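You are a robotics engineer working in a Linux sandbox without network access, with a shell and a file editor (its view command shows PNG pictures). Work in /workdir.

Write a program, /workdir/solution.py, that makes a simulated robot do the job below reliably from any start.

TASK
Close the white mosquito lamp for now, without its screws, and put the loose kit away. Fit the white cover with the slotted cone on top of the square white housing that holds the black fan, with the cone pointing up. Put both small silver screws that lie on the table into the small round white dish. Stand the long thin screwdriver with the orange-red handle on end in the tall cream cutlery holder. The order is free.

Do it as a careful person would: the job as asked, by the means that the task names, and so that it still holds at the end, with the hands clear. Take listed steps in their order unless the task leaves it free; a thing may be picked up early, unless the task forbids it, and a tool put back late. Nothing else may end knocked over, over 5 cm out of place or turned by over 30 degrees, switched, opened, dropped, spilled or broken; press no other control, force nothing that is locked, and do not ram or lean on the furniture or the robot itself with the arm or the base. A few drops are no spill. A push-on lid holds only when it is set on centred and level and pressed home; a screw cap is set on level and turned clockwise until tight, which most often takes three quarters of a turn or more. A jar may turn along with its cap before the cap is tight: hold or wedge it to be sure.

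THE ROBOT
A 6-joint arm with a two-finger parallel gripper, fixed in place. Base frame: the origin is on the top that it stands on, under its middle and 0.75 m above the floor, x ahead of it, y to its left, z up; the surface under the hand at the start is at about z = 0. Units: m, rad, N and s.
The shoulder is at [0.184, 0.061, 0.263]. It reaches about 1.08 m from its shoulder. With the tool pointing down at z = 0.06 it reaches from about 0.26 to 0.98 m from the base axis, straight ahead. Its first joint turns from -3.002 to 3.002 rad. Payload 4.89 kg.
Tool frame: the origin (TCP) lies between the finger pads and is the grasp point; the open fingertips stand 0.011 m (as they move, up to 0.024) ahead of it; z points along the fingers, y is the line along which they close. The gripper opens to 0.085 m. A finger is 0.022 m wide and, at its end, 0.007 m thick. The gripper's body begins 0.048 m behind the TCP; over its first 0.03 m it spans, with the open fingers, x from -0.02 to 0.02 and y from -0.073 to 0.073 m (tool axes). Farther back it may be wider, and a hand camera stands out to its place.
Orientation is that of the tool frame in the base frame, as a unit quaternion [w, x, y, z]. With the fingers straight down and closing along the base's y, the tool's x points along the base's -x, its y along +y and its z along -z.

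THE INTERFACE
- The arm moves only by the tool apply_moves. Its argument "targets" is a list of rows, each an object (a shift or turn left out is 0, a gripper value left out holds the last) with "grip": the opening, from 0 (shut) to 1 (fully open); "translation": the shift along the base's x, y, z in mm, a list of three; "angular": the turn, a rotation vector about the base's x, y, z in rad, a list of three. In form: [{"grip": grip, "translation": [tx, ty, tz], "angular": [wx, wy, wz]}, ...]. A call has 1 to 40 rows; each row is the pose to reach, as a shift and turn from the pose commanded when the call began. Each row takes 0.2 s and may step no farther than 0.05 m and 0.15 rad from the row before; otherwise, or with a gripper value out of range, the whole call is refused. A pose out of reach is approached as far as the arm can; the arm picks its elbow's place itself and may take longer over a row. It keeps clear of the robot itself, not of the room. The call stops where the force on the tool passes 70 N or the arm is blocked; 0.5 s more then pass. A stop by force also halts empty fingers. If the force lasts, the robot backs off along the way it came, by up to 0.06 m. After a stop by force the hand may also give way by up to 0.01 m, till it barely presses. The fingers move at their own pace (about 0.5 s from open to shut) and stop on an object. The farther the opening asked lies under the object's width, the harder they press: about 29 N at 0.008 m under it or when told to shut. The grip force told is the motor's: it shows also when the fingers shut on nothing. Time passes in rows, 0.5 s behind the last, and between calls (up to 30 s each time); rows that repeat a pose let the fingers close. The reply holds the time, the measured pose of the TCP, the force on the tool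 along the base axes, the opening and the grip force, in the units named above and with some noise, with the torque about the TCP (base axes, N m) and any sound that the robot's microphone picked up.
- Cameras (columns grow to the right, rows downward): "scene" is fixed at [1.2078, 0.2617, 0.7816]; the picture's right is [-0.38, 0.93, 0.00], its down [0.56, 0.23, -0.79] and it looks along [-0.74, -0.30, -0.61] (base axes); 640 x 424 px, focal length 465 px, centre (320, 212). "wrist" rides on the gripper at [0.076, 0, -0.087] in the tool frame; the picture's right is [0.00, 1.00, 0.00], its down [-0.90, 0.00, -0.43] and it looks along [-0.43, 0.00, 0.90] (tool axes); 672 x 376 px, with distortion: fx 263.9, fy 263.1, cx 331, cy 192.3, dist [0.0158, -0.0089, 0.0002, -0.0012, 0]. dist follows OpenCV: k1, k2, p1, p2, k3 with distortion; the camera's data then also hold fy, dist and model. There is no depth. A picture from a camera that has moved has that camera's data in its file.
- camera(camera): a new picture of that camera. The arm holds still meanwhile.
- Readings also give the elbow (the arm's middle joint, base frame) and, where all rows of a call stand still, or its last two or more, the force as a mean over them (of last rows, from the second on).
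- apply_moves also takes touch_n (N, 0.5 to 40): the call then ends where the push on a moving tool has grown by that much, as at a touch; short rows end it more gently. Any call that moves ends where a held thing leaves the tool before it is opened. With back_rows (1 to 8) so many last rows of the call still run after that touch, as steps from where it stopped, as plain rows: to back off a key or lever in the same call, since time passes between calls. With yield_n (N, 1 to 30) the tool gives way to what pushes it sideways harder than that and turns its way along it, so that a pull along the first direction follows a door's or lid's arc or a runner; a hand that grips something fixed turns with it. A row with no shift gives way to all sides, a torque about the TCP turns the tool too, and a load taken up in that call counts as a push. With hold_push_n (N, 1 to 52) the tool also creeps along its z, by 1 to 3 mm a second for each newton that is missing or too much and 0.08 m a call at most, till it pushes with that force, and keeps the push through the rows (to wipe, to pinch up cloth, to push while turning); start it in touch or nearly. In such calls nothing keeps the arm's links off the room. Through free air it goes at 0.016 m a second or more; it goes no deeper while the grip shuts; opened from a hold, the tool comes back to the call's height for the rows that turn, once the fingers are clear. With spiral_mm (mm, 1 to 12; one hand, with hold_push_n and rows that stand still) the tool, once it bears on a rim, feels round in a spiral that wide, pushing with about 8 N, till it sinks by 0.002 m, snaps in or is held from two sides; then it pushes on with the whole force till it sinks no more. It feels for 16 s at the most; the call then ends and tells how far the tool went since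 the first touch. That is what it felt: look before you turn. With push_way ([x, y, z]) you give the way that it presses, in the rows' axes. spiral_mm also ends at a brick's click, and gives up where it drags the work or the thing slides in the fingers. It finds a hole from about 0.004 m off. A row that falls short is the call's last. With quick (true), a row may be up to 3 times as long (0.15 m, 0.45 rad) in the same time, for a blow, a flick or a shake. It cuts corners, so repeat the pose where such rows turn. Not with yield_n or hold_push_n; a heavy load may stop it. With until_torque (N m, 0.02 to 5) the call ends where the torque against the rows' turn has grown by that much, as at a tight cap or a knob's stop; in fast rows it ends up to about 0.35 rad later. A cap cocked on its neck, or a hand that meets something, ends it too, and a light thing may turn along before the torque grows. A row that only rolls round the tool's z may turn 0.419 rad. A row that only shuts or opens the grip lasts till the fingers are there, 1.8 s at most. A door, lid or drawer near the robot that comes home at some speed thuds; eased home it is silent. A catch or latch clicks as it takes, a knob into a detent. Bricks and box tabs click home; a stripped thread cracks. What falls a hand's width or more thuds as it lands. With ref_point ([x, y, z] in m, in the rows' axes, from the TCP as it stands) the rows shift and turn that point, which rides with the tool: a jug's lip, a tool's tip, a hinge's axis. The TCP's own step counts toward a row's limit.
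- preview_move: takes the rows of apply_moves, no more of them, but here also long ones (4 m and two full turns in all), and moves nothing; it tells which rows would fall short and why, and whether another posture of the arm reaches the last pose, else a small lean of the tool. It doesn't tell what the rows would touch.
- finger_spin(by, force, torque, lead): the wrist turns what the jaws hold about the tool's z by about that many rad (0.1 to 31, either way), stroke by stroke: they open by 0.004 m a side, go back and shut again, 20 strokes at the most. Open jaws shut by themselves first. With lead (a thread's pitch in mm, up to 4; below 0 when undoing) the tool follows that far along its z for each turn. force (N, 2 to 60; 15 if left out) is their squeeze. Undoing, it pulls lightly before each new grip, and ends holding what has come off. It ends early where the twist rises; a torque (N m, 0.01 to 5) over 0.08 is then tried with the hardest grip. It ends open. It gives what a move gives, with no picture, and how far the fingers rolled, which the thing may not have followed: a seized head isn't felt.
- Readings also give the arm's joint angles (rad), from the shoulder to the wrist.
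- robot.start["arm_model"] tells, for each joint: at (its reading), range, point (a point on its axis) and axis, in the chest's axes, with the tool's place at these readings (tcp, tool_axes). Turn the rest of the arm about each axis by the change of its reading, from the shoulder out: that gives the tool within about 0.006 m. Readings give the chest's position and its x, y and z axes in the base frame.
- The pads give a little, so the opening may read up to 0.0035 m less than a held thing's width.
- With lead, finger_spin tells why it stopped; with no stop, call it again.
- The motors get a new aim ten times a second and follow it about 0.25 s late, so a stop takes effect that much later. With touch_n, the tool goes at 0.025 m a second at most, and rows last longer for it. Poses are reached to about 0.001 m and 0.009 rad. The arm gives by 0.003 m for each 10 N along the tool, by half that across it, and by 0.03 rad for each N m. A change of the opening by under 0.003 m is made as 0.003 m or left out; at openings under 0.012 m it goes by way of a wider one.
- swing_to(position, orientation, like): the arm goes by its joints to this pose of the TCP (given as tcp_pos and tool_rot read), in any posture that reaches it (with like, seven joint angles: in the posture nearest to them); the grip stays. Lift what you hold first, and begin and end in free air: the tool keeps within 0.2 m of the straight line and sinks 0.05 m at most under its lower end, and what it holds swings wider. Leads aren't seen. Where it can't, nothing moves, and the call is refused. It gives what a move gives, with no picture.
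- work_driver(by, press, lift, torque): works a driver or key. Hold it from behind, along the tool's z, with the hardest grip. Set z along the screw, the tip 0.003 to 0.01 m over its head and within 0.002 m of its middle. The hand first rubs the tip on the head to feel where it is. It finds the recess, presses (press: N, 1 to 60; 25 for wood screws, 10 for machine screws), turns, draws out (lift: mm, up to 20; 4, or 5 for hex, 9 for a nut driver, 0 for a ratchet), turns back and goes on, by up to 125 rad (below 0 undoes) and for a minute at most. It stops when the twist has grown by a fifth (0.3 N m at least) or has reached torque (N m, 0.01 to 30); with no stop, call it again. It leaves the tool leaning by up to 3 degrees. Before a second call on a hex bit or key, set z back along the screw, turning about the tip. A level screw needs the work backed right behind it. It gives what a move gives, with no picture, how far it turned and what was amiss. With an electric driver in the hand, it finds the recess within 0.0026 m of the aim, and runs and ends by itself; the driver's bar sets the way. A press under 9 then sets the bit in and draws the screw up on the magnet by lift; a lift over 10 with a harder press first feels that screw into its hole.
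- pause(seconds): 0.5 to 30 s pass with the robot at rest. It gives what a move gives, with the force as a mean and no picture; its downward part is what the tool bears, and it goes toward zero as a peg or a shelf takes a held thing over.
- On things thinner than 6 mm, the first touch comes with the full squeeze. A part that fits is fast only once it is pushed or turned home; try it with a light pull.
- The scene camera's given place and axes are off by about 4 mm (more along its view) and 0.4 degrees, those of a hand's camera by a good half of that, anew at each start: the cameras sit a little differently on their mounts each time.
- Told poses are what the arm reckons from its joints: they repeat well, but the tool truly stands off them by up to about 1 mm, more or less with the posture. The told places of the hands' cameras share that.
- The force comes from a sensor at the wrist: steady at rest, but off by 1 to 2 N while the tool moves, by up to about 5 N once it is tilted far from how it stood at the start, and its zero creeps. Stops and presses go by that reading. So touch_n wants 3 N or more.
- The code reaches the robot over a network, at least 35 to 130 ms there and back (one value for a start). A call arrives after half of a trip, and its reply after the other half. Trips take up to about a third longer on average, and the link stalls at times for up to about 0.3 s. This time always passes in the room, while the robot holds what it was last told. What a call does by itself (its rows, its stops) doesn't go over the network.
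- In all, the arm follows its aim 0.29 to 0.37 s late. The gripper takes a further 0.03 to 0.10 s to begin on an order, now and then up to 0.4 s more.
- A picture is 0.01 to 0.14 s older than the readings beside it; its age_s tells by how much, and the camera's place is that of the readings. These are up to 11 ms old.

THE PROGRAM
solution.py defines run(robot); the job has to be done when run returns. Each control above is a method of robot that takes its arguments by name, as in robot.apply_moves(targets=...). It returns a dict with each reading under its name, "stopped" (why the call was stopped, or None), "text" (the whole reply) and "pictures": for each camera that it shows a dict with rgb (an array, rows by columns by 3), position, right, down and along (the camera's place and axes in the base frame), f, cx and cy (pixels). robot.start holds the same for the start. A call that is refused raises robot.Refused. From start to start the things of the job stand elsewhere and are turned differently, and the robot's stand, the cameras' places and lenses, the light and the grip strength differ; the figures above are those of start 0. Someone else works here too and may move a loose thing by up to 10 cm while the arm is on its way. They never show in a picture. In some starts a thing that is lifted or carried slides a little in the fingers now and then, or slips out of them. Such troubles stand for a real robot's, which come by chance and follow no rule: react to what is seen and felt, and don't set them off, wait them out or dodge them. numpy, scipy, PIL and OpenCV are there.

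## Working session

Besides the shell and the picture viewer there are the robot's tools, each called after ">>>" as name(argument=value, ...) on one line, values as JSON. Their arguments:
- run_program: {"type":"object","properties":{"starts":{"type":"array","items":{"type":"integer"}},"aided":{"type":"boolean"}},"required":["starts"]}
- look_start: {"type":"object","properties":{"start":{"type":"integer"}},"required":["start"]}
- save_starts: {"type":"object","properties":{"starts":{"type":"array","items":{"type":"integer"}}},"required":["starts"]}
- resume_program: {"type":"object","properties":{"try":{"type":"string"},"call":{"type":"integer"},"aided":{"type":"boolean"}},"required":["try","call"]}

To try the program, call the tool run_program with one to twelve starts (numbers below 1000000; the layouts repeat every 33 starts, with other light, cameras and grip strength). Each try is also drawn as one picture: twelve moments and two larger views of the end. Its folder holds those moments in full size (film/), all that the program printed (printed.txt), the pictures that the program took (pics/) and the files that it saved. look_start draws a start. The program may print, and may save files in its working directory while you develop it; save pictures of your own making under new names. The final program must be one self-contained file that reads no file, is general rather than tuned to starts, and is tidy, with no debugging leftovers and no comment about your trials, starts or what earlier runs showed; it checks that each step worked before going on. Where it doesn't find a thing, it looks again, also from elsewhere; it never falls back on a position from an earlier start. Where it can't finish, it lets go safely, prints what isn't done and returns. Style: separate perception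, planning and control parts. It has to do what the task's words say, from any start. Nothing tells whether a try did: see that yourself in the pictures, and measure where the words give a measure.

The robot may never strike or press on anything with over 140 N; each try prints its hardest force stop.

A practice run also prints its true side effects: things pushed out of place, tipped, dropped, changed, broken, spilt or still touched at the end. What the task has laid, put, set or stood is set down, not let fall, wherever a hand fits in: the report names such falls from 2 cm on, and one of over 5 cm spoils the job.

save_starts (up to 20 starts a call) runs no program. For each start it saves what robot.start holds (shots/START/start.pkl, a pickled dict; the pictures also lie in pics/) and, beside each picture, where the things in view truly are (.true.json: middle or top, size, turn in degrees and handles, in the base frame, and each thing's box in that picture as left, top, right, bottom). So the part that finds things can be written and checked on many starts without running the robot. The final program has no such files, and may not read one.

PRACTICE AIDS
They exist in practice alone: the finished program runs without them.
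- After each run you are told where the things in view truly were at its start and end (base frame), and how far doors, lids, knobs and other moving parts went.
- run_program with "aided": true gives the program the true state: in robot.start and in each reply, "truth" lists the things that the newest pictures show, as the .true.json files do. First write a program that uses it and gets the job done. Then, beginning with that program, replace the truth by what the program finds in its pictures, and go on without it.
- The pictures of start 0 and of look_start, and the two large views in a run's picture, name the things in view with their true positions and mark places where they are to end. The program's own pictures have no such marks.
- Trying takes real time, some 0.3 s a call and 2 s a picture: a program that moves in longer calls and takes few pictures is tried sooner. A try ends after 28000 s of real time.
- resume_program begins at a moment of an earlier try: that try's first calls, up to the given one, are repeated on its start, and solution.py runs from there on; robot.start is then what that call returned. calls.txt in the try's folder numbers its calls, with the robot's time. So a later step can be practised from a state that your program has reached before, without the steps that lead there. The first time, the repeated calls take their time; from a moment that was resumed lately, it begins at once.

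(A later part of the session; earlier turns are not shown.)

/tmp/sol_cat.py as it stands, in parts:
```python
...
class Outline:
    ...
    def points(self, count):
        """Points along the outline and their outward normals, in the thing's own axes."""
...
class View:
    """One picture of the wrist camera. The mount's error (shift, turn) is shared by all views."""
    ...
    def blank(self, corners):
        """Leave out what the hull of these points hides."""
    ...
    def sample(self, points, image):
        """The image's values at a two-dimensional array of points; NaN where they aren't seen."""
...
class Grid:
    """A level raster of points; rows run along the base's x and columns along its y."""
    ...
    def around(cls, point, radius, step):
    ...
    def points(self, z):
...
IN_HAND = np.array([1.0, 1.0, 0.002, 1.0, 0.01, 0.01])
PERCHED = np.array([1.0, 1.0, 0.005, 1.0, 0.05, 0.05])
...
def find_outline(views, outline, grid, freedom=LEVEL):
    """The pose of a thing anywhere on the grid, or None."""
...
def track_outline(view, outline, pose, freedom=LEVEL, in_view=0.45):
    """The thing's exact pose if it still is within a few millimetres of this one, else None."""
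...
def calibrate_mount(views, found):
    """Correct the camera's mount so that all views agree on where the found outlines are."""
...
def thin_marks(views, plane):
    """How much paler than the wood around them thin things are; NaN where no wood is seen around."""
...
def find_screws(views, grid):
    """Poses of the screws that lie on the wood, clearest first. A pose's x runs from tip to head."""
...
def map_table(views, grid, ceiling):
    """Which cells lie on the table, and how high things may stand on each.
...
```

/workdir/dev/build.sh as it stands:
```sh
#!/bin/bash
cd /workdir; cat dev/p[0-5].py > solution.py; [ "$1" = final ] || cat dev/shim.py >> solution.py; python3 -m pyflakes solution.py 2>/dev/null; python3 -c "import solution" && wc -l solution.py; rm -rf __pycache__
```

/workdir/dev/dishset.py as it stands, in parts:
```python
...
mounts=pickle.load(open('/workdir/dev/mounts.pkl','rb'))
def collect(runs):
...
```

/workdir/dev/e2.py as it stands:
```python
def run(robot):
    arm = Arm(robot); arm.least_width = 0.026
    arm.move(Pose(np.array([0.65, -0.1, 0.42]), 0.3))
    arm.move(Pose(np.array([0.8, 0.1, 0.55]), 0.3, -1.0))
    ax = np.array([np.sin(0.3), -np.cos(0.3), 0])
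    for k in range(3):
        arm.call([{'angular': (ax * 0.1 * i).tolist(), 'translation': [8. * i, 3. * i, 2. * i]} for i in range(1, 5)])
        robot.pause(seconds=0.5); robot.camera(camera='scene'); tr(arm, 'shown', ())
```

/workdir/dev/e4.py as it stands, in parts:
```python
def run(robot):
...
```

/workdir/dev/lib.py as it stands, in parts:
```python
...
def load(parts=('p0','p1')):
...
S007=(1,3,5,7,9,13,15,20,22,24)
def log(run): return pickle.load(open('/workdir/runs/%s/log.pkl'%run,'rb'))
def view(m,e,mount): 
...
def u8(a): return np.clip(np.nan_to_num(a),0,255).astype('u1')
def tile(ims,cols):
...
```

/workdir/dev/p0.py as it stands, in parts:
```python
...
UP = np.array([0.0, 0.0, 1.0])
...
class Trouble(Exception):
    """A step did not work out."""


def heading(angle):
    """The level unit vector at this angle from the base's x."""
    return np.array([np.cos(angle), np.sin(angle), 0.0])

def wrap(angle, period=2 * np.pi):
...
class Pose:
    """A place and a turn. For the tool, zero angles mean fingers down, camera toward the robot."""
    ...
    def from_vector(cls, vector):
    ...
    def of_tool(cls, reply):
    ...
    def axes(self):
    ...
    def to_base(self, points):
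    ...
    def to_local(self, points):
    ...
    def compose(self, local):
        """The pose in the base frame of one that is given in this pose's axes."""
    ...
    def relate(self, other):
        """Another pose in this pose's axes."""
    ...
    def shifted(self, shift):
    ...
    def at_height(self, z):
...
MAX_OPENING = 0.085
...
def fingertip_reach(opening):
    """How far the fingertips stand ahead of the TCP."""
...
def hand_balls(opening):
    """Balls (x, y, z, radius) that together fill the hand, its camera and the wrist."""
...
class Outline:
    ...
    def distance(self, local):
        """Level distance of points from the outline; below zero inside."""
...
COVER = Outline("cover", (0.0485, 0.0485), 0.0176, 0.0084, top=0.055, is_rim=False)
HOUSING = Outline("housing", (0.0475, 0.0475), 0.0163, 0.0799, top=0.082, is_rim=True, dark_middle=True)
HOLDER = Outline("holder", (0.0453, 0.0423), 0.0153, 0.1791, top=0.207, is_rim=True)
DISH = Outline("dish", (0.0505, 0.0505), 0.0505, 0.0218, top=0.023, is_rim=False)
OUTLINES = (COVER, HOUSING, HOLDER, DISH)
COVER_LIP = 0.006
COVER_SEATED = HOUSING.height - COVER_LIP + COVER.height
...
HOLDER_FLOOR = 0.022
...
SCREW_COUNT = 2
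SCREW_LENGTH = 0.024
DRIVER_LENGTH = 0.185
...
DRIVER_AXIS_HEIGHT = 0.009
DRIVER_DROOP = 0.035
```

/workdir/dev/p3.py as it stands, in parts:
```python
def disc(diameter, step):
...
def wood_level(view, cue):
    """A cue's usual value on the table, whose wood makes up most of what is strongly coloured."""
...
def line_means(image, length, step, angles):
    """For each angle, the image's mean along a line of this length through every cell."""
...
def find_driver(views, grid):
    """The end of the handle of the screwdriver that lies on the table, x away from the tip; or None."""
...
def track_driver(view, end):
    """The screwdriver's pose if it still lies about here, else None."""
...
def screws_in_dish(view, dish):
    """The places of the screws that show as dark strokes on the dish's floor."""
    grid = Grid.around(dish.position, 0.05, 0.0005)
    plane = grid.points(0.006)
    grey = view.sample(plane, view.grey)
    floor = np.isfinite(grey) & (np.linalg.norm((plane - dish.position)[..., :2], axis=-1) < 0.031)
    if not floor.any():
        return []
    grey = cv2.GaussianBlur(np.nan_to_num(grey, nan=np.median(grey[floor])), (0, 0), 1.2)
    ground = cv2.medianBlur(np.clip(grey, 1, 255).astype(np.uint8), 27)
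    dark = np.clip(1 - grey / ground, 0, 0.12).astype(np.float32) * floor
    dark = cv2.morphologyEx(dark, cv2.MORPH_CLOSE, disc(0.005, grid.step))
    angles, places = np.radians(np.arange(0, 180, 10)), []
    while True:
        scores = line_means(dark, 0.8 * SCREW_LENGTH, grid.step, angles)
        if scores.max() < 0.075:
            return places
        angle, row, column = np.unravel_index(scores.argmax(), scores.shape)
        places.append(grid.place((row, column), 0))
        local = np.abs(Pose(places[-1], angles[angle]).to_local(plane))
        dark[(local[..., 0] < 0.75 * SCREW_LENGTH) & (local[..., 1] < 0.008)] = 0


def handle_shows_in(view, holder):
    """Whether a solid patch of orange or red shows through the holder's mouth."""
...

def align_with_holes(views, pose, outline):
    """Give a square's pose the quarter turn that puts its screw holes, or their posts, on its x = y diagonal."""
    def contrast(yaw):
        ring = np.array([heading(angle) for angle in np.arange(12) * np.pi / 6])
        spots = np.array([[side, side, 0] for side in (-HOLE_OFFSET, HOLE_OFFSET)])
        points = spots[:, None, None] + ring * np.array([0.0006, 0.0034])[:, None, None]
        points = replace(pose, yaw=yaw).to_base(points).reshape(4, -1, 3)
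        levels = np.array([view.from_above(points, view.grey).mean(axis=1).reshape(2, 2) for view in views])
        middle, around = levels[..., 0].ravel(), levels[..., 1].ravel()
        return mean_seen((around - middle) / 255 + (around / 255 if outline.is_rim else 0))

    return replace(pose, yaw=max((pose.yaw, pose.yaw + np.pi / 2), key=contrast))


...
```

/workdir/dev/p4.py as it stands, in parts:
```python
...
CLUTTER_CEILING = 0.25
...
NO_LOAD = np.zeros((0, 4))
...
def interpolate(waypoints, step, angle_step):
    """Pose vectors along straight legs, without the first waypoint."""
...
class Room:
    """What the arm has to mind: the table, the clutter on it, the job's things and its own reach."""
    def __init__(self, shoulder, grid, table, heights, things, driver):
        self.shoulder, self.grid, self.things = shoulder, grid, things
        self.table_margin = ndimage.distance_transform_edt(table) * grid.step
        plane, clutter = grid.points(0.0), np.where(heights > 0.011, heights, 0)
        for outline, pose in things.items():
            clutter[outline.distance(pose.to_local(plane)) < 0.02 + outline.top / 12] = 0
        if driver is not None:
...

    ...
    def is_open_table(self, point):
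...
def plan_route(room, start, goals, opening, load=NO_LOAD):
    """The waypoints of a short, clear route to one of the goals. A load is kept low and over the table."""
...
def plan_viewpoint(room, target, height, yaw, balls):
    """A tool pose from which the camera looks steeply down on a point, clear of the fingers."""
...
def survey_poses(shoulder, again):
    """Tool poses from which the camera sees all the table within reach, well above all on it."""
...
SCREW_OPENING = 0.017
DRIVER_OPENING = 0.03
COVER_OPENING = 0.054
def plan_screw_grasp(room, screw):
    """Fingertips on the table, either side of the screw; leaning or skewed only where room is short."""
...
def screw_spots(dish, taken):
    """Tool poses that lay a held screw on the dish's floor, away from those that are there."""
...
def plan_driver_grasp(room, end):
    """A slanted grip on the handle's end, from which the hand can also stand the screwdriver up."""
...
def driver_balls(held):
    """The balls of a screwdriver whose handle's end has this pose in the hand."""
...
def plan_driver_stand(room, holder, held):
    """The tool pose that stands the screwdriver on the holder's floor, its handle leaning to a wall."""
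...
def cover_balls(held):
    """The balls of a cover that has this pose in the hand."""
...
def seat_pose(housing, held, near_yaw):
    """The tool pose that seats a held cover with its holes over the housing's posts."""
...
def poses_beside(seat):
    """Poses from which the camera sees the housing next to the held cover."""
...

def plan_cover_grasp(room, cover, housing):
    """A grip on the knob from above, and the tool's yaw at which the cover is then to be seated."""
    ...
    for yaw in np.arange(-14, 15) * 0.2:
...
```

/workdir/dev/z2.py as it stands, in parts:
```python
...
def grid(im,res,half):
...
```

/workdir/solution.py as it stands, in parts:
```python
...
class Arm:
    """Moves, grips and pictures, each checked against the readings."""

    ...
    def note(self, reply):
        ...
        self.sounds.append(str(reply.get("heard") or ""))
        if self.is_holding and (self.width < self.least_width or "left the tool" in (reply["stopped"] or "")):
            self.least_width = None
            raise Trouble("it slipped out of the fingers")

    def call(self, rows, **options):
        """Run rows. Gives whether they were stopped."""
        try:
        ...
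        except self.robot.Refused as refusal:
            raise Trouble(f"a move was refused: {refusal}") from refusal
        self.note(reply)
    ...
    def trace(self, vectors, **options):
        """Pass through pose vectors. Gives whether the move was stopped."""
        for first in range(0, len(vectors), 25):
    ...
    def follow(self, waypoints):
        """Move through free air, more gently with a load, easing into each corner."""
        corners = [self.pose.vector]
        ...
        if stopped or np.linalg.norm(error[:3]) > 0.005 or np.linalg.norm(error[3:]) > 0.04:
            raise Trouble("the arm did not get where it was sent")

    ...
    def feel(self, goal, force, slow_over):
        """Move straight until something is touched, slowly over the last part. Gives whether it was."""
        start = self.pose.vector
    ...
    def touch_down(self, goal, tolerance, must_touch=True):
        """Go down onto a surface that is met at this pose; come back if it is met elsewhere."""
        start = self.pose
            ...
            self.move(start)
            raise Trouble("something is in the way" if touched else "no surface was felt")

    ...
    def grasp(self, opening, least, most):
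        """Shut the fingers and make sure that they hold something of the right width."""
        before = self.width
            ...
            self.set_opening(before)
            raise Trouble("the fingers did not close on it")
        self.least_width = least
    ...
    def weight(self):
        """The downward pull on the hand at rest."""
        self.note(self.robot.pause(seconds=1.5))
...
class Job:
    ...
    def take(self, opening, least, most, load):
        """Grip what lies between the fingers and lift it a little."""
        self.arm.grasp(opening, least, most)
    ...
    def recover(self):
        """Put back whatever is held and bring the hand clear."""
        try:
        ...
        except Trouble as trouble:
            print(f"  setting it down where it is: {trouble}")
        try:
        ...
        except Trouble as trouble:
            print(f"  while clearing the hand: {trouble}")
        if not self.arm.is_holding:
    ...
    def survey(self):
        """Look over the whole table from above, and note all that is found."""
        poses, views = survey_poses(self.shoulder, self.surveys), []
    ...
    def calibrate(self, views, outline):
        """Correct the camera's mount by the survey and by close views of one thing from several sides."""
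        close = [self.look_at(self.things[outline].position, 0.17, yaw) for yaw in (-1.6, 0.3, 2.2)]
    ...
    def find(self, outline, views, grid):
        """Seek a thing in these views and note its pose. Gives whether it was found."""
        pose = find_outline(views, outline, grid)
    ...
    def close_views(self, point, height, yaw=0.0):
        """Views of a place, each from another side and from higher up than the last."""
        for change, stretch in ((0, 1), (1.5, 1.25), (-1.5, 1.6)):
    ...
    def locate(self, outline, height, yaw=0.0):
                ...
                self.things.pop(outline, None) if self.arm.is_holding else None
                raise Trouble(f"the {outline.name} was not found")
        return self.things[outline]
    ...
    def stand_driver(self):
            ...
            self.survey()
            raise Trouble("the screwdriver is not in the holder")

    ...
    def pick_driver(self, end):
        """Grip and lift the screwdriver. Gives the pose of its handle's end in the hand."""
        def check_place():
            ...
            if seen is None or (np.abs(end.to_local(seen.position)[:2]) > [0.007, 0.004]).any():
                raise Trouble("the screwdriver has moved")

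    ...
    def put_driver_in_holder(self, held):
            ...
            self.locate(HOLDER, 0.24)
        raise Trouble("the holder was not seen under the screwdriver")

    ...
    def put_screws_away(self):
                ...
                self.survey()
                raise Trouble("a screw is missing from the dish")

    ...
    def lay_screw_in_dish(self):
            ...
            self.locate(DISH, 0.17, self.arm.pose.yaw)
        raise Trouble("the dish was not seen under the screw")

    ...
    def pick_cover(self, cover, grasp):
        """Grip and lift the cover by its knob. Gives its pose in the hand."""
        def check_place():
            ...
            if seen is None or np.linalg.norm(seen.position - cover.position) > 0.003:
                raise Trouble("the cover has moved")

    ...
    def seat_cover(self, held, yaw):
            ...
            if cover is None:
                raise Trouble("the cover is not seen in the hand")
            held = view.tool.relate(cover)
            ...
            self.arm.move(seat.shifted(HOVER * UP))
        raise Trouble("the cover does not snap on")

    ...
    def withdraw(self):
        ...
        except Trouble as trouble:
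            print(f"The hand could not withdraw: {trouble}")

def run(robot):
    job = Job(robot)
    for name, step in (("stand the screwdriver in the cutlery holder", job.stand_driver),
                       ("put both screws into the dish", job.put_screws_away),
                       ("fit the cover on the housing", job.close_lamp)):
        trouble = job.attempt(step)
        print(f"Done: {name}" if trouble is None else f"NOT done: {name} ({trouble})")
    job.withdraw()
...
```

View /tmp/a.png

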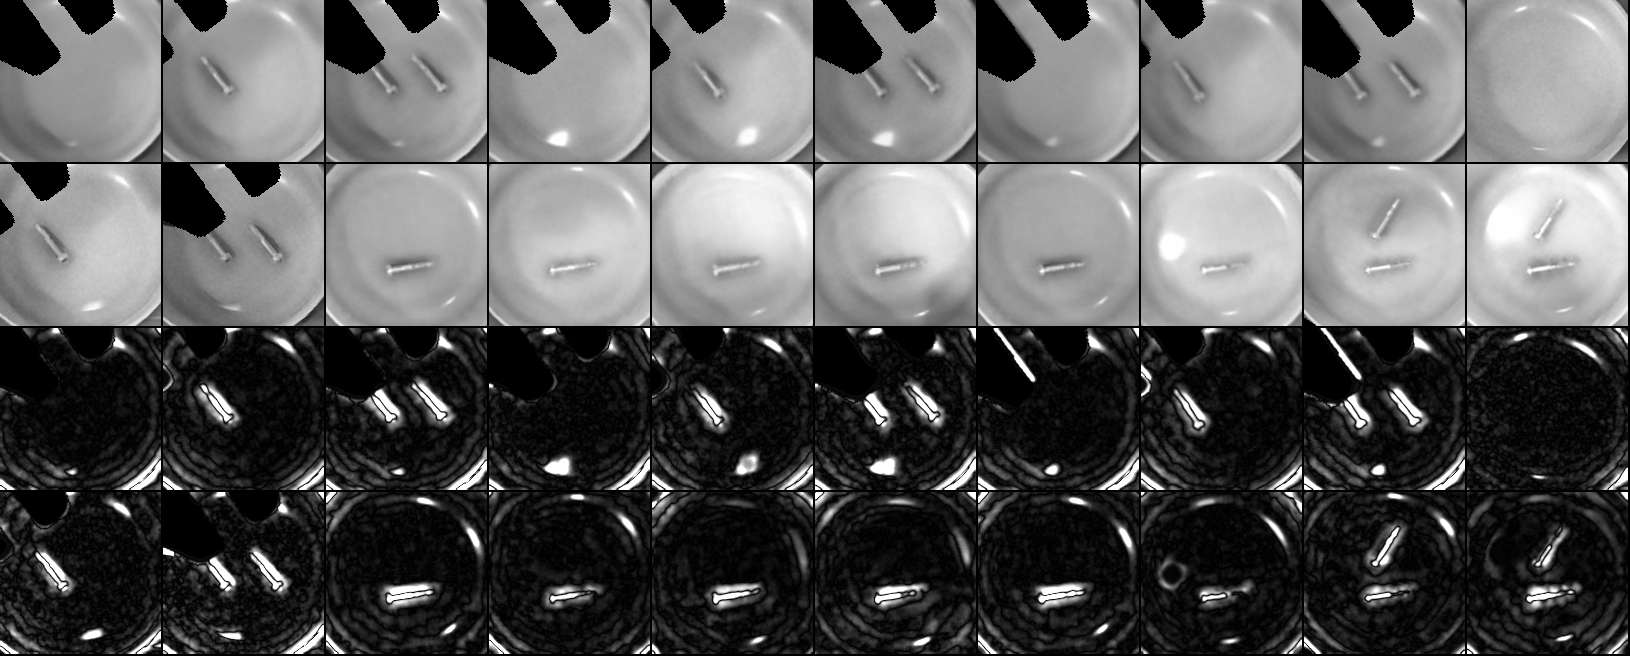

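```bash
cd /workdir && cat > dev/replay.py <<'E'
"""Offline replay: feeds a run's logged replies to the present code (as long as the calls line up)."""
import sys; sys.path.insert(0,'/workdir/dev')
from lib import *
class Stop(BaseException): pass
class Replay:
    class Refused(Exception): pass
    def __init__(s, run, upto=10**9):
        s.L=log(run); s.i=0; s.upto=min(upto,len(s.L))
        s.start={'tcp_pos':[0.4124,-0.4118,0.4731],'tool_rot':[0,0,1,0],'width':0.0851,'chest position':[0,0,0.2629],'arm_model':{'point':[[0.06,0,0]]},'stopped':None}
        if os.path.exists('/workdir/runs/%s/start.pkl'%run): s.start=pickle.load(open('/workdir/runs/%s/start.pkl'%run,'rb'))
    def __getattr__(s,name):
        def f(**kw):
            if s.i>=s.upto: raise Stop()
            e=s.L[s.i]
            if e['call']!=name: print('DIVERGED at',s.i,name,e['call']); raise Stop()
            s.i+=1
            o={'tcp_pos':e['p'],'tool_rot':e['q'],'width':e['w'],'force':e['F'],'stopped':e['stopped'],'heard':e['heard'],'mean force':e['mean'],'text':e['text']}
            if 'pic' in e: o['pictures']={'wrist':e['pic']}
            return o
        return f
def job_at(run,upto,parts=('p0','p1','p2','p3','p4','p5')):
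    m=load(parts); r=Replay(run,upto); jobs=[]
    J=m.Job
    def mk(robot): jobs.append(J(robot)); return jobs[-1]
    m.Job=mk
    try: m.run(r)
    except Stop: pass
    return m,jobs[0],r.L
E
python3 - <<'E'
import sys,time; sys.path.insert(0,'/workdir/dev')
from replay import *
np.set_printoptions(precision=4,suppress=True)
t=time.time(); m,job,L=job_at('010_start0',35); print(time.time()-t)
print(job.screw_places, job.arm.mount)
views=[view(m,e,job.arm.mount) for e in L[:24] if 'pic' in e]
print([(s.position,s.yaw) for s in m.find_screws(views,m.Grid([0.2,-0.7],[0.9,0.7],0.001))])
v=view(m,L[62],job.arm.mount); g=m.Grid.around(np.array([0.65,-0.108,0]),0.13,0.0006)
print([(s.position,s.yaw,job.room.is_open_table(s.position)) for s in m.find_screws([v],g)])
g=m.Grid.around(np.array([0.62,-0.108,0]),0.1,0.0006)
a=u8(m.thin_marks([v],g.points(0.002))*1500+50); b=u8(m.thin_marks(views,g.points(0.002))*1500+50)
G=job.room.grid; c=u8(job.room.distances[:,:,0]*3000+100); c=cv2.resize(c,None,fx=2,fy=2,interpolation=0)
cv2.imwrite('/tmp/a.png',tile([a,b,cv2.cvtColor(L[62]['pic']['rgb'],cv2.COLOR_RGB2BGR),c],2))
E
```

```text
6.6591784954071045
[array([ 0.5774, -0.1087,  0.002 ]), array([ 0.6469, -0.1088,  0.002 ])] [ 0.0016  0.002   0.0016 -0.005  -0.0015  0.0036]
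[(array([ 0.5774, -0.1087,  0.002 ]), np.float64(-2.979419767196214)), (array([ 0.6469, -0.1088,  0.002 ]), np.float64(-2.973095922199256))]
[(array([ 0.6474, -0.1084,  0.002 ]), np.float64(-2.9799317525325844), np.True_)]
```

View /tmp/a.png

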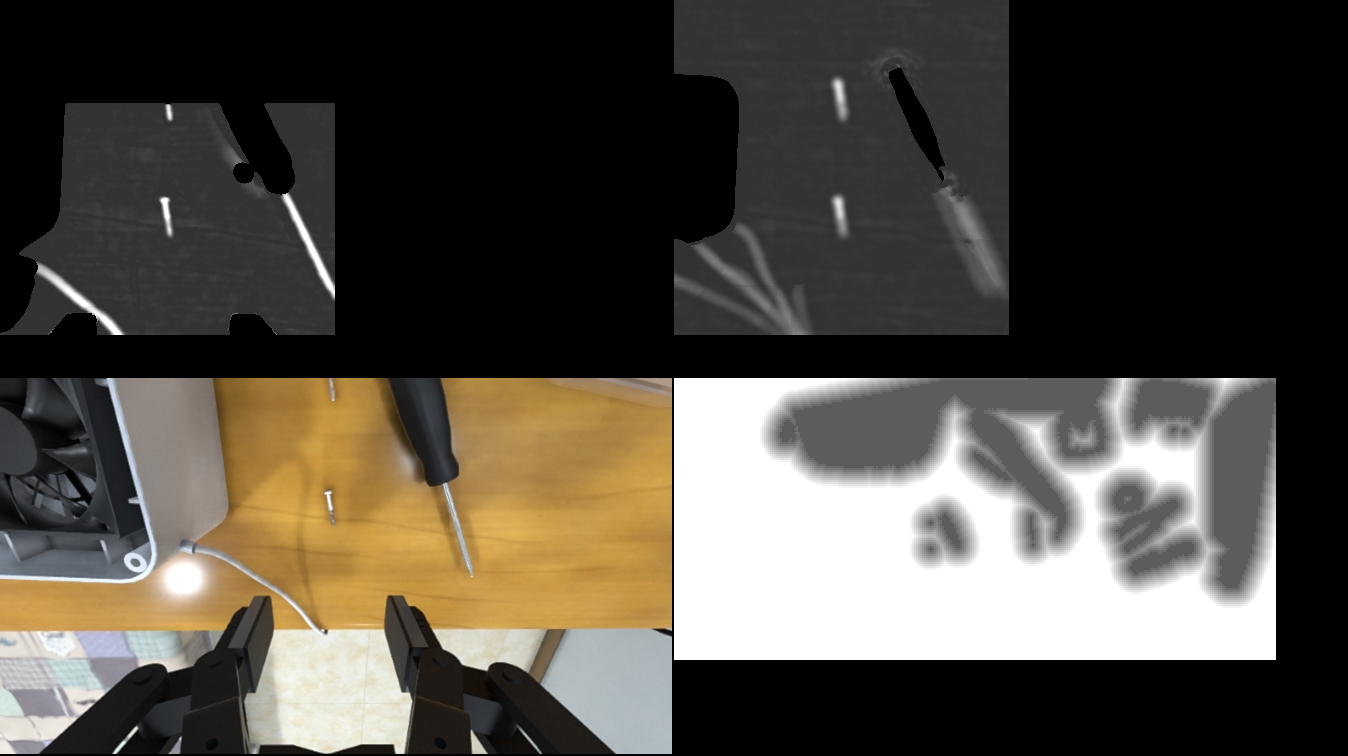

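```bash
cd /workdir && python3 - <<'E'
import sys,time; sys.path.insert(0,'/workdir/dev')
from replay import *
np.set_printoptions(precision=4,suppress=True,linewidth=200)
m=load(('p0','p1','p2','p3','p4','p5')); L=log('010_start0')
print(pickle.load(open(__import__('glob').glob('shots/*/start.pkl')[0],'rb'))['arm_model']['point'][0])
G=m.Grid([0.21,-0.75],[0.91,0.75],0.005); ims=[]
for mount in (np.zeros(6),np.array([ 0.0016,0.002,0.0016,-0.005,-0.0015,0.0036])):
  for sl in (slice(0,24),slice(100,130)):
    views=[view(m,e,mount) for e in L[sl] if 'pic' in e]
    T,H=m.map_table(views,G,0.25)
    r,c=int((0.56-0.21)/0.005),int((-0.125+0.75)/0.005)
    print((H[r:r+22,c:c+8].T*1000).astype(int))
    ims.append(cv2.resize(cv2.applyColorMap(u8(np.sqrt(H/0.25)*255),cv2.COLORMAP_TURBO)*T[...,None],None,fx=2,fy=2,interpolation=0))
cv2.imwrite('/tmp/a.png',tile(ims,2))
E
```

```text
[0.06, 0.0, 0.0]
[[ 0  0  0  0  0  0  0  0  0  0  0  0  0  0  0  0  0  0  0  0  0  0]
 [ 0  0  0  0  0  0  0  0  0  0  0  0  0  0  0  0  0  0  0  0  0  0]
 [ 0  0  0  0  0  0  0  0  0  0  0  0  0  0  0  0  0  0  0  0  0  0]
 [ 0 10 15 10 10  0  0  0  0  0  0  0  0  0  0 15 10 10  5  0  0  0]
 [ 0  0  0 10 10  0  0  0  0  0  0  0  0  0  0  0  0  0  5  0  0  0]
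 [ 0  0  0  0  0  0  0  0  0  0  0  0  0  0  0  0  0  0  0  0  0  0]
 [ 0  0  0  0  0  0  0  0  0  0  0  0  0  0  0  0  0  0  0  0  0  0]
 [ 0  0  0  0  0  0  0  0  0  0  0  0  0  0  0  0  0  0  0  0  0  0]]
[[ 0  0  0  0  0  0  0  0  0  0  0  0  0  0  0  0  0  0  0  0  0  0]
 [ 0  0  0  0  0  0  0  0  0  0  0  0  0  0  0  0  0  0  0  0  0  0]
 [ 0  0  0  0  0  0  0  0  0  0  0  0  0  0  0  0  0  0  0  0  0  0]
 [ 0 15 15  0  0  0  0  0  0  0  0  0  0  0  0  0  0  0  0  0  0  0]
 [ 0  0  0  0  0  0  0  0  0  0  0  0  0  0  0  0  0  0  0  0  0  0]
 [ 0  0  0  0  0  0  0  0  0  0  0  0  0  0  0  0  0  0  0  0  0  0]
 [ 0  0  0  0  0  0  0  0  0  0  0  0  0  0  0  0  0  0  0  0  0  0]
 [ 0  0  0  0  0  0  0  0  0  0  0  0  0  0  0  0  0  0  0  0  0  0]]
[[ 0  0  0  0  0  0  0  0  0  0  0  0  0  0  0  0  0  0  0  0  0  0]
 [ 0  0  0  0  0  0  0  0  0  0  0  0  0  0  0  0  0  0  0  0  0  0]
 [ 0  0  0  0  0  0  0  0  0  0  0  0  0  0  0  0  0  0  0  0  0  0]
 [ 0  0 10 10  5  5  0  0  0  0  0  0  0  0  0  0  5  5  5  0  0  0]
 [ 0  0  0  0  0  5  0  0  0  0  0  0  0  0  0  0  0  5  5  5  0  0]
 [ 0  0  0  0  0  0  0  0  0  0  0  0  0  0  0  0  0  0  0  0  0  0]
 [ 0  0  0  0  0  0  0  0  0  0  0  0  0  0  0  0  0  0  0  0  0  0]
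 [ 0  0  0  0  0  0  0  0  0  0  0  0  0  0  0  0  0  0  0  0  0  0]]
[[ 0  0  0  0  0  0  0  0  0  0  0  0  0  0  0  0  0  0  0  0  0  0]
 [ 0  0  0  0  0  0  0  0  0  0  0  0  0  0  0  0  0  0  0  0  0  0]
 [ 0  0  0  0  0  0  0  0  0  0  0  0  0  0  0  0  0  0  0  0  0  0]
 [ 0  0 10 10 10  0  0  0  0  0  0  0  0  0  0  0  0  0  0  0  0  0]
 [ 0  0  0  0  0  0  0  0  0  0  0  0  0  0  0  0  0  0  0  0  0  0]
 [ 0  0  0  0  0  0  0  0  0  0  0  0  0  0  0  0  0  0  0  0  0  0]
 [ 0  0  0  0  0  0  0  0  0  0  0  0  0  0  0  0  0  0  0  0  0  0]
 [ 0  0  0  0  0  0  0  0  0  0  0  0  0  0  0  0  0  0  0  0  0  0]]
```

View /tmp/a.png

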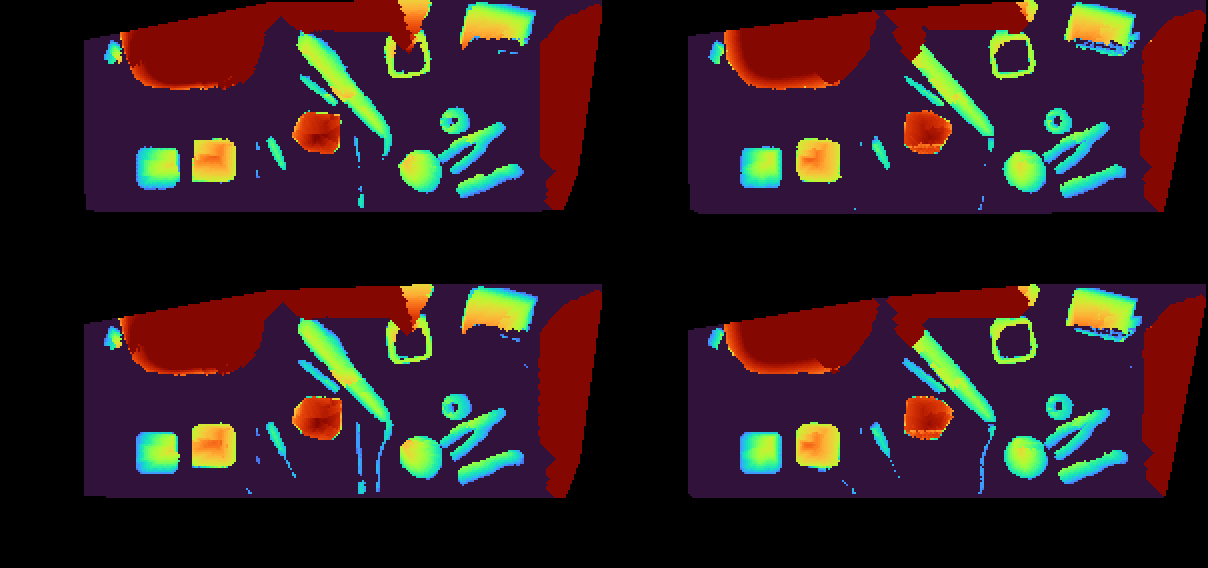

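```bash
cd /workdir && python3 - <<'E'
def sub(f,a,b):
    p=open(f).read(); assert p.count(a)==1,(f,a,p.count(a)); open(f,'w').write(p.replace(a,b))
sub('dev/p0.py','''    """A step did not work out."""
''','''    """A step did not work out."""


class Lost(Trouble):
    """A thing is not where it was thought to be."""
''')
sub('dev/p3.py','''    """The places of the screws that show as dark strokes on the dish's floor."""''','''    """The places of the screws that show as bright or dark strokes on the dish's floor."""''')
sub('dev/p3.py','''axis=-1) < 0.031)''','''axis=-1) < 0.029)''')
sub('dev/p3.py','''(0, 0), 1.2)
    ground = cv2.medianBlur(np.clip(grey, 1, 255).astype(np.uint8), 27)
    dark = np.clip(1 - grey / ground, 0, 0.12).astype(np.float32) * floor
    dark = cv2.morphologyEx(dark, cv2.MORPH_CLOSE, disc(0.005, grid.step))''','''(0, 0), 1.0)
    ground = cv2.medianBlur(np.clip(grey, 1, 255).astype(np.uint8), 21)
    marks = np.minimum(np.abs(grey / ground - 1), 0.1).astype(np.float32) * floor
    marks = cv2.morphologyEx(marks, cv2.MORPH_CLOSE, disc(0.003, grid.step))''')
sub('dev/p3.py','''line_means(dark, 0.8 * SCREW_LENGTH, grid.step, angles)
        if scores.max() < 0.075:''','''line_means(marks, 0.8 * SCREW_LENGTH, grid.step, angles)
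        if scores.max() < 0.065:''')
sub('dev/p3.py','''        dark[(local''','''        marks[(local''')
sub('dev/p3.py','''def align_with_holes(''','''def stray_lead(view, housing):
    """Where the fan's red lead lies over the housing's rim, in the housing's axes; or None."""
    plane = Grid.around(np.zeros(3), 0.07, 0.0005).points(0.004)
    over_rim = np.abs(HOUSING.distance(plane) - 0.004) < 0.008
    red = over_rim & (view.sample(housing.to_base(plane), view.redness) > wood_level(view, view.redness) + 0.07)
    return np.median(plane[red], axis=0) if red.sum() > 20 else None


def align_with_holes(''')
sub('dev/p4.py','''        plane, clutter = grid.points(0.0), np.where(heights > 0.011, heights, 0)
''','''        is_bulky = (heights > 0.022) | (ndimage.grey_opening(heights, (3, 3)) > 0.006)
        plane, clutter = grid.points(0.0), heights * is_bulky
''')
sub('dev/p4.py','''def plan_cover_grasp(''','''def sweep_offset(housing, lead):
    """How far out to begin sliding the cover on, so that its lip and peg push a stray lead inside."""
    return np.zeros(3) if lead is None else housing.axes @ (0.0235 * np.sign(lead) * [1, 1, 0])


def plan_cover_grasp(''')
E
cat > dev/p5.py <<'E'


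# ----------------------------------------------------------------------------------------------
# Control
# ----------------------------------------------------------------------------------------------

class Arm:
    """Moves, grips and pictures, each checked against the readings."""

    def __init__(self, robot):
        self.robot, self.reply = robot, robot.start
        self.mount = np.zeros(6)
        self.least_width = None
        self.heard = ""

    @property
    def pose(self):
        return Pose.of_tool(self.reply)

    @property
    def width(self):
        return self.reply["width"]

    @property
    def is_holding(self):
        return self.least_width is not None

    def note(self, reply):
        self.reply = reply
        self.heard += f" {reply.get('heard') or ''}"
        if self.is_holding and (self.width < self.least_width or "left the tool" in (reply["stopped"] or "")):
            self.least_width = None
            raise Lost("it slipped out of the fingers")

    def sounds(self):
        """What has been heard since this was last asked."""
        heard, self.heard = self.heard, ""
        return heard

    def call(self, rows, **options):
        """Run rows. Gives whether they were stopped."""
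        try:
            reply = self.robot.apply_moves(targets=rows, **options)
        except self.robot.Refused as refusal:
            raise Trouble(f"a move was refused: {refusal}") from refusal
        self.note(reply)
        return bool(reply["stopped"])

    def trace(self, vectors, **options):
        """Pass through pose vectors. Gives whether the move was stopped."""
        for first in range(0, len(vectors), 25):
            here, poses = self.pose, map(Pose.from_vector, vectors[first:first + 25])
            rows = [{"translation": ((pose.position - here.position) * 1000).tolist(),
                     "angular": Rotation.from_matrix(pose.axes @ here.axes.T).as_rotvec().tolist()} for pose in poses]
            if self.call(rows, **options):
                return True
        return False

    def follow(self, waypoints):
        """Move through free air, more gently with a load, easing into each corner."""
        corners = [self.pose.vector]
        for waypoint in waypoints:
            if np.abs(waypoint - corners[-1]).max() > 1e-6:
                corners.append(waypoint)
        legs = interpolate(corners, *((0.02, 0.08) if self.is_holding else (0.035, 0.11)))
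        stopped = bool(legs) and self.trace(np.vstack([np.vstack([leg, leg[-1]]) for leg in legs]))
        error = self.pose.relate(Pose.from_vector(waypoints[-1])).vector
        if stopped or np.linalg.norm(error[:3]) > 0.005 or np.linalg.norm(error[3:]) > 0.04:
            raise Trouble("the arm did not get where it was sent")

    def move(self, pose):
        self.follow([pose.vector])

    def feel(self, goal, force, slow_over):
        """Move straight until something is touched, slowly over the last part. Gives whether it was."""
        start = self.pose.vector
        length = np.linalg.norm(goal.position - start[:3])
        brake = start + (goal.vector - start) * max(1 - slow_over / max(length, 1e-6), 0)
        vectors = np.vstack(interpolate([start, brake], 0.005, 0.02) + interpolate([brake, goal.vector], 0.0012, 0.02))
        return self.trace(vectors, touch_n=force)

    def touch_down(self, goal, tolerance, must_touch=True):
        """Go down onto a surface that is met at this pose; come back if it is met elsewhere."""
        start = self.pose
        touched = self.feel(goal.shifted(-tolerance * UP), 3.0, 2 * tolerance + 0.003)
        if self.pose.position[2] > goal.position[2] + tolerance or (must_touch and not touched):
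            self.move(start)
            raise Trouble("something is in the way" if touched else "no surface was felt")

    def feel_for_fit(self):
        """Press down while circling a little, until what is held sinks in."""
        self.call([{}] * 10, hold_push_n=14.0, spiral_mm=2.5)

    def set_opening(self, opening):
        self.call([{"grip": opening / MAX_OPENING}] * 3)

    def grasp(self, opening, least, most):
        """Shut the fingers and make sure that they hold something of the right width."""
        before = self.width
        self.set_opening(opening)
        if not least < self.width < most:
            self.set_opening(before)
            raise Trouble("the fingers did not close on it")
        self.least_width = least

    def release(self, opening):
        self.least_width = None
        self.set_opening(opening)

    def weight(self):
        """The downward pull on the hand at rest."""
        self.note(self.robot.pause(seconds=1.5))
        return -self.reply["mean force"][2]

    def look(self):
        self.note(self.robot.pause(seconds=0.5))
        return View(self.reply, self.robot.camera(camera="wrist")["pictures"]["wrist"], self.mount)


# ----------------------------------------------------------------------------------------------
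# The job
# ----------------------------------------------------------------------------------------------

ATTEMPTS = 7
HOVER = 0.03


class Job:
    def __init__(self, robot):
        self.arm = Arm(robot)
        self.shoulder = np.array(robot.start["chest position"]) + robot.start["arm_model"]["point"][0]
        self.room, self.surveys = None, 0
        self.things, self.driver = {}, None
        self.screw_places, self.screws_laid = [], 0
        self.load, self.taken_from = NO_LOAD, None

    # Getting about

    def go(self, goals, opening=None):
        """Travel to the best of these poses. The fingers narrow before the trip, or widen after it."""
        if opening is not None and opening < self.arm.width - 0.003:
            self.arm.set_opening(opening)
        self.arm.follow(plan_route(self.room, self.arm.pose, goals, self.arm.width, self.load)[1:])
        if opening is not None and opening > self.arm.width + 0.003:
            self.arm.set_opening(opening)

    def take(self, opening, least, most, load):
        """Grip what lies between the fingers and lift it a little."""
        self.arm.grasp(opening, least, most)
        self.load, self.taken_from = load, self.arm.pose
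        self.arm.move(self.arm.pose.shifted(HOVER * UP))

    def let_go(self, opening, retreat):
        self.load = NO_LOAD
        self.arm.release(opening)
        self.arm.move(self.arm.pose.shifted(retreat))

    def recover(self):
        """Put back whatever is held and bring the hand clear."""
        try:
            if self.arm.is_holding:
                self.go([self.taken_from.shifted(HOVER * UP)])
        except Trouble as trouble:
            print(f"  on the way back: {trouble}")
        try:
            if self.arm.is_holding:
                self.arm.feel(self.arm.pose.at_height(self.taken_from.position[2] - 0.005), 3.0, 0.02)
                self.let_go(self.arm.width + 0.012, HOVER * UP)
            elif self.arm.pose.position[2] < 0.1:
                self.arm.move(self.arm.pose.shifted(HOVER * UP))
        except Trouble as trouble:
            print(f"  while clearing the hand: {trouble}")
        if not self.arm.is_holding:
            self.load = NO_LOAD

    # Finding things

    def survey(self):
        """Look over the whole table from above, and note all that is found."""
        poses, views = survey_poses(self.shoulder, self.surveys), []
        if self.room is not None:
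            self.go(poses[:1], MAX_OPENING)
        for pose in poses:
            self.arm.move(pose)
            views.append(self.arm.look())
        self.surveys += 1

        def area(step):
            return Grid(self.shoulder + [0.15, -0.75, 0], self.shoulder + [0.85, 0.75, 0], step)

        found = [outline for outline in OUTLINES if self.find(outline, views, area(0.002))]
        self.driver = find_driver(views, area(0.002))
        self.room = Room(self.shoulder, area(0.005), *map_table(views, area(0.005), CLUTTER_CEILING),
                         self.things, self.driver)
        if found and not self.arm.mount.any():
            self.calibrate(views, HOUSING if HOUSING in found else found[0])
        self.note_screws(self.loose_screws(views, area(0.001)))

    def calibrate(self, views, outline):
        """Correct the camera's mount by the survey and by close views of one thing from several sides."""
        close = [self.look_at(self.things[outline].position, 0.17, yaw) for yaw in (-1.6, 0.3, 2.2)]
        self.things.update(calibrate_mount(views + close, self.things))
        if outline is HOUSING:
            self.things[HOUSING] = align_with_holes(close, self.things[HOUSING], HOUSING)

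    def find(self, outline, views, grid):
        """Seek a thing in these views and note its pose. Gives whether it was found."""
        pose = find_outline(views, outline, grid)
        if pose is None and outline is COVER and HOUSING in self.things:
            pose = find_outline(views, replace(COVER, height=COVER_SEATED + 0.003),
                                Grid.around(self.things[HOUSING].position, 0.08, 0.002), PERCHED)
        if pose is not None:
            self.things[outline] = align_with_holes(views, pose, outline) if outline in (COVER, HOUSING) else pose
        return pose is not None

    def loose_screws(self, views, grid):
        return [screw for screw in find_screws(views, grid) if self.room.is_open_table(screw.position)]

    def note_screws(self, screws):
        """Put the places of these screws ahead of the other places that are still to be searched."""
        places = [screw.position for screw in screws]
        self.screw_places = places + [other for other in self.screw_places
                                      if all(np.linalg.norm(other - place) > 0.015 for place in places)]

    def look_at(self, point, height, yaw):
        opening = self.arm.width if self.arm.is_holding else COVER_OPENING
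        balls = np.vstack([hand_balls(opening), self.load])
        self.go([plan_viewpoint(self.room, point, height, yaw, balls)], opening)
        return self.arm.look()

    def close_views(self, point, height, yaw=0.0):
        """Views of a place, each from another side and from higher up than the last."""
        for change, stretch in ((0, 1), (1.5, 1.25), (-1.5, 1.6)):
            yield self.look_at(point, height * stretch, wrap(yaw + change))

    def last_seen(self, outline):
        if outline not in self.things:
            raise Lost(f"the {outline.name} was not found")
        return self.things[outline]

    def views_of(self, outline, height, yaw=0.0):
        """Close views in which a thing was found near the place where it was last seen."""
        place, found = self.last_seen(outline).position, False
        for view in self.close_views(place, height, yaw):
            if self.find(outline, [view], Grid.around(place, 0.16, 0.002)):
                found = True
                yield view
        if not found:
            raise Lost(f"the {outline.name} was not found")

    def locate(self, outline, height, yaw=0.0):
        next(self.views_of(outline, height, yaw))
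        return self.things[outline]

    # The screwdriver

    def stand_driver(self):
        self.last_seen(HOLDER)
        end = self.lying_driver()
        if end is not None:
            self.put_driver_in_holder(self.pick_driver(end))
        if not any(handle_shows_in(view, self.things[HOLDER]) for view in self.views_of(HOLDER, 0.19)):
            raise Lost("the screwdriver is not in the holder")

    def lying_driver(self):
        if self.driver is not None:
            middle = self.driver.to_base([-DRIVER_LENGTH / 2, 0, 0]) * [1, 1, 0]
            for view in self.close_views(middle, 0.24):
                end = find_driver([view], Grid.around(middle, 0.22, 0.002))
                if end is not None:
                    self.driver = end
                    return end
        return None

    def pick_driver(self, end):
        """Grip and lift the screwdriver. Gives the pose of its handle's end in the hand."""
        def check_place():
            seen = track_driver(self.arm.look(), end)
            if seen is None or (np.abs(end.to_local(seen.position)[:2]) > [0.007, 0.004]).any():
                raise Trouble("the screwdriver has moved")

        grasp = plan_driver_grasp(self.room, end)
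        self.go([grasp.shifted(HOVER * UP)], DRIVER_OPENING)
        check_place()
        self.arm.touch_down(grasp, 0.003, must_touch=False)
        self.arm.move(self.arm.pose.shifted(0.001 * UP))
        check_place()
        held = self.arm.pose.relate(replace(end.at_height(DRIVER_AXIS_HEIGHT), pitch=-DRIVER_DROOP))
        self.take(0.0, 0.012, 0.022, driver_balls(held))
        return held

    def put_driver_in_holder(self, held):
        for _ in range(3):
            holder = self.things[HOLDER]
            stand = plan_driver_stand(self.room, holder, held)
            self.go([stand.shifted((HOLDER.top + 0.015 - HOLDER_FLOOR) * UP)])
            self.arm.touch_down(stand.shifted((HOLDER.height + 0.012 - HOLDER_FLOOR) * UP), 0.002, must_touch=False)
            if track_outline(self.arm.look(), HOLDER, holder, in_view=0.2) is not None:
                self.arm.touch_down(stand, 0.014)
                self.let_go(DRIVER_OPENING, 0.05 * stand.axes[:, 2] + 0.02 * UP)
                self.driver = None
                return
            self.arm.move(self.arm.pose.shifted(0.04 * UP))
            self.locate(HOLDER, 0.24)
        raise Lost("the holder was not seen under the screwdriver")

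    # The screws

    def put_screws_away(self):
        for _ in range(SCREW_COUNT + 2):
            in_dish = self.look_in_dish()
            if min(len(in_dish), self.screws_laid) >= SCREW_COUNT:
                return
            screw = self.lying_screw()
            if screw is None and len(in_dish) >= SCREW_COUNT:
                return
            if screw is None:
                break
            self.carry_screw(screw, in_dish)
        raise Lost("a screw is missing from the dish")

    def look_in_dish(self):
        """The places of the screws in the dish. It looks again if it sees fewer than were laid there."""
        in_dish = []
        for view in self.views_of(DISH, 0.13, self.arm.pose.yaw):
            in_dish = max(in_dish, screws_in_dish(view, self.things[DISH]), key=len)
            if len(in_dish) >= min(self.screws_laid, SCREW_COUNT):
                break
        return in_dish

    def lying_screw(self):
        while self.screw_places:
            place = self.screw_places.pop(0)
            for view in self.close_views(place, 0.17):
                screws = self.loose_screws([view], Grid.around(place, 0.13, 0.0006))
                if screws:
                    self.note_screws(sorted(screws, key=lambda screw: np.linalg.norm(screw.position - place)))
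                    return min(screws, key=lambda screw: np.linalg.norm(screw.position - place))
        return None

    def carry_screw(self, screw, in_dish):
        grasp = plan_screw_grasp(self.room, screw)
        self.go([grasp.shifted(HOVER * UP)], SCREW_OPENING)
        self.arm.touch_down(grasp, 0.002)
        try:
            self.take(0.0, 0.0015, 0.008, np.array([[0, 0, 0.003 - fingertip_reach(0), 0.003]]))
            self.lay_screw_in_dish(in_dish)
        except Lost:
            if not self.arm.is_holding:
                self.screw_places[0] = self.arm.pose.at_height(0).position
            raise
        self.screw_places.pop(0)
        self.screws_laid += 1

    def lay_screw_in_dish(self, in_dish):
        for _ in range(3):
            dish = self.things[DISH]
            self.go([spot.shifted(0.04 * UP) for spot in screw_spots(dish, in_dish)])
            if track_outline(self.arm.look(), DISH, dish) is not None:
                self.arm.touch_down(self.arm.pose.shifted(-0.04 * UP), 0.004)
                self.arm.move(self.arm.pose.shifted(0.0008 * UP))
                self.let_go(0.013, 0.04 * UP)
                return
            in_dish = self.look_in_dish()
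        raise Lost("the dish was not seen under the screw")

    # The cover

    def close_lamp(self):
        housing, cover = self.last_seen(HOUSING), self.locate(COVER, 0.2)
        grasp, seat_yaw = plan_cover_grasp(self.room, cover, housing)
        self.seat_cover(self.pick_cover(cover, grasp), seat_yaw)
        offset = self.things[HOUSING].relate(self.locate(COVER, 0.17, seat_yaw)).position
        if "pop" in self.arm.sounds() or np.linalg.norm(offset[:2]) > 0.005 or offset[2] > COVER.height:
            raise Trouble("the cover did not stay on the housing")

    def pick_cover(self, cover, grasp):
        """Grip and lift the cover by its knob. Gives its pose in the hand."""
        def check_place():
            seen = track_outline(self.arm.look(), COVER, cover)
            if seen is None or np.linalg.norm(seen.position - cover.position) > 0.003:
                raise Trouble("the cover has moved")

        self.go([grasp.shifted(HOVER * UP)], COVER_OPENING)
        check_place()
        self.arm.touch_down(grasp.shifted(0.002 * UP), 0.002, must_touch=False)
        check_place()
        held = self.arm.pose.relate(cover)
        self.take(0.017, 0.026, 0.036, cover_balls(held))
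        return held

    def seat_cover(self, held, yaw):
        del self.things[COVER]
        for _ in range(4):
            self.go(poses_beside(seat_pose(self.things[HOUSING], held, yaw)))
            view = self.arm.look()
            cover = track_outline(view, COVER, view.tool.compose(held), IN_HAND, in_view=0.3)
            if cover is None:
                raise Lost("the cover is not seen in the hand")
            held = view.tool.relate(cover)
            view.blank(cover.to_base(COVER.points(24)[0]))
            if not self.find(HOUSING, [view], Grid.around(self.things[HOUSING].position, 0.12, 0.002)):
                self.locate(HOUSING, 0.25, yaw)
                continue
            housing = self.things[HOUSING]
            seat = seat_pose(housing, held, yaw)
            if self.press_home(seat, sweep_offset(housing, stray_lead(view, housing))):
                self.things[COVER] = seat.compose(held)
                self.let_go(COVER_OPENING, HOVER * UP)
                return
            self.arm.move(self.arm.pose.shifted(HOVER * UP))
        raise Lost("the cover does not snap on")

    def press_home(self, seat, sweep):
        """Slide the held cover in over the rim, press it on and try it with a light pull. Gives whether it holds."""
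        over, under = seat.shifted((COVER_LIP + 0.0015) * UP), seat.shifted(-0.006 * UP)
        self.go([seat.shifted(sweep + HOVER * UP)])
        hanging = self.arm.weight()
        if self.arm.feel(over.shifted(sweep), 3.0, 0.006) or self.arm.feel(over, 3.0, 0.02):
            return False
        self.arm.sounds()
        self.arm.feel(under, 12.0, 0.02)
        if "snap" not in self.arm.sounds():
            self.arm.feel_for_fit()
        self.arm.move(self.arm.pose.shifted(0.003 * UP))
        if self.arm.weight() < hanging + 0.8 or "pop" in self.arm.sounds():
            return False
        self.arm.feel(self.arm.pose.shifted(-0.008 * UP), 6.0, 0.02)
        return True

    # The whole

    def attempt(self, step):
        """Try a step until it checks out, surveying anew when something is lost. Gives the last trouble, or None."""
        last = None
        for _ in range(ATTEMPTS):
            try:
                if self.room is None or isinstance(last, Lost):
                    self.survey()
                step()
                return None
            except Trouble as trouble:
                last = trouble
                print(f"  {trouble}")
                self.recover()
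        return last

    def withdraw(self):
        try:
            self.arm.move(self.arm.pose.at_height(max(self.arm.pose.position[2], CLUTTER_CEILING + 0.05)))
        except Trouble as trouble:
            print(f"The hand could not withdraw: {trouble}")


def run(robot):
    job = Job(robot)
    for name, step in (("stand the screwdriver in the cutlery holder", job.stand_driver),
                       ("put both screws into the dish", job.put_screws_away),
                       ("fit the cover on the housing", job.close_lamp)):
        trouble = job.attempt(step)
        print(f"Done: {name}" if trouble is None else f"NOT done: {name} ({trouble})")
    job.withdraw()
E
dev/build.sh; python3 - <<'E'
import sys; sys.path.insert(0,'/workdir/dev')
from dishset import *
D=collect(['007_start%d'%s for s in S007]+['010_start0'])
print([(int(k),len(m.screws_in_dish(v,p))) for r,i,k,v,p in D])
L=log('010_start0')
for i in (27,30,33,178):
    v=view(m,L[i],np.zeros(6)); h=m.track_outline(v,m.HOUSING,m.Pose(np.array([0.612,-0.218,0.0799]),-0.05)); print(m.stray_lead(v,h))
for s in S007:
    for e in log('007_start%d'%s):
        if e['tag']=='calib':
            v=view(m,e,mounts[s] if s in mounts else np.zeros(6)); h=m.find_outline([v],m.HOUSING,m.Grid.around(np.array([0.612,-0.218,0]),0.08,0.002))
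            if h is not None: print(s,np.round(h.axes@m.stray_lead(v,h),3)[:2],end=' ')
E
```

```text
1392 solution.py
[(0, 0), (1, 1), (2, 2), (0, 0), (1, 2), (2, 3), (0, 1), (1, 1), (2, 2), (0, 0), (1, 1), (2, 2), (1, 1), (1, 1), (1, 1), (1, 1), (1, 1), (1, 1), (2, 2), (2, 2)]
[-0.051   0.0375  0.004 ]
[-0.0515  0.0365  0.004 ]
[-0.052  0.038  0.004]
[-0.0495  0.039   0.004 ]
1 [-0.044  0.043] 1 [-0.052  0.035] 1 [-0.049  0.042] 1 [-0.051  0.037] 3 [-0.047  0.04 ] 3 [-0.048  0.04 ] 3 [-0.048  0.04 ] 3 [-0.05   0.039] 5 [-0.048  0.04 ] 5 [-0.05   0.038] 5 [-0.048  0.04 ] 5 [-0.05   0.039] 7 [-0.046  0.042] 7 [-0.052  0.037] 7 [-0.047  0.043] 7 [-0.051  0.038] 9 [-0.045  0.04 ] 9 [-0.052  0.037] 9 [-0.048  0.043] 9 [-0.051  0.038] 13 [-0.045  0.041] 13 [-0.052  0.036] 13 [-0.048  0.044] 13 [-0.051  0.038] 15 [-0.045  0.039] 15 [-0.046  0.045] 15 [-0.048  0.044] 15 [-0.051  0.038] 20 [-0.047  0.04 ] 20 [-0.049  0.039] 20 [-0.048  0.04 ] 20 [-0.049  0.038] 22 [-0.045  0.041] Traceback (most recent call last):
  File "<stdin>", line 12, in <module>
ValueError: matmul: Input operand 1 does not have enough dimensions (has 0, gufunc core with signature (n?,k),(k,m?)->(n?,m?) requires 1)
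```

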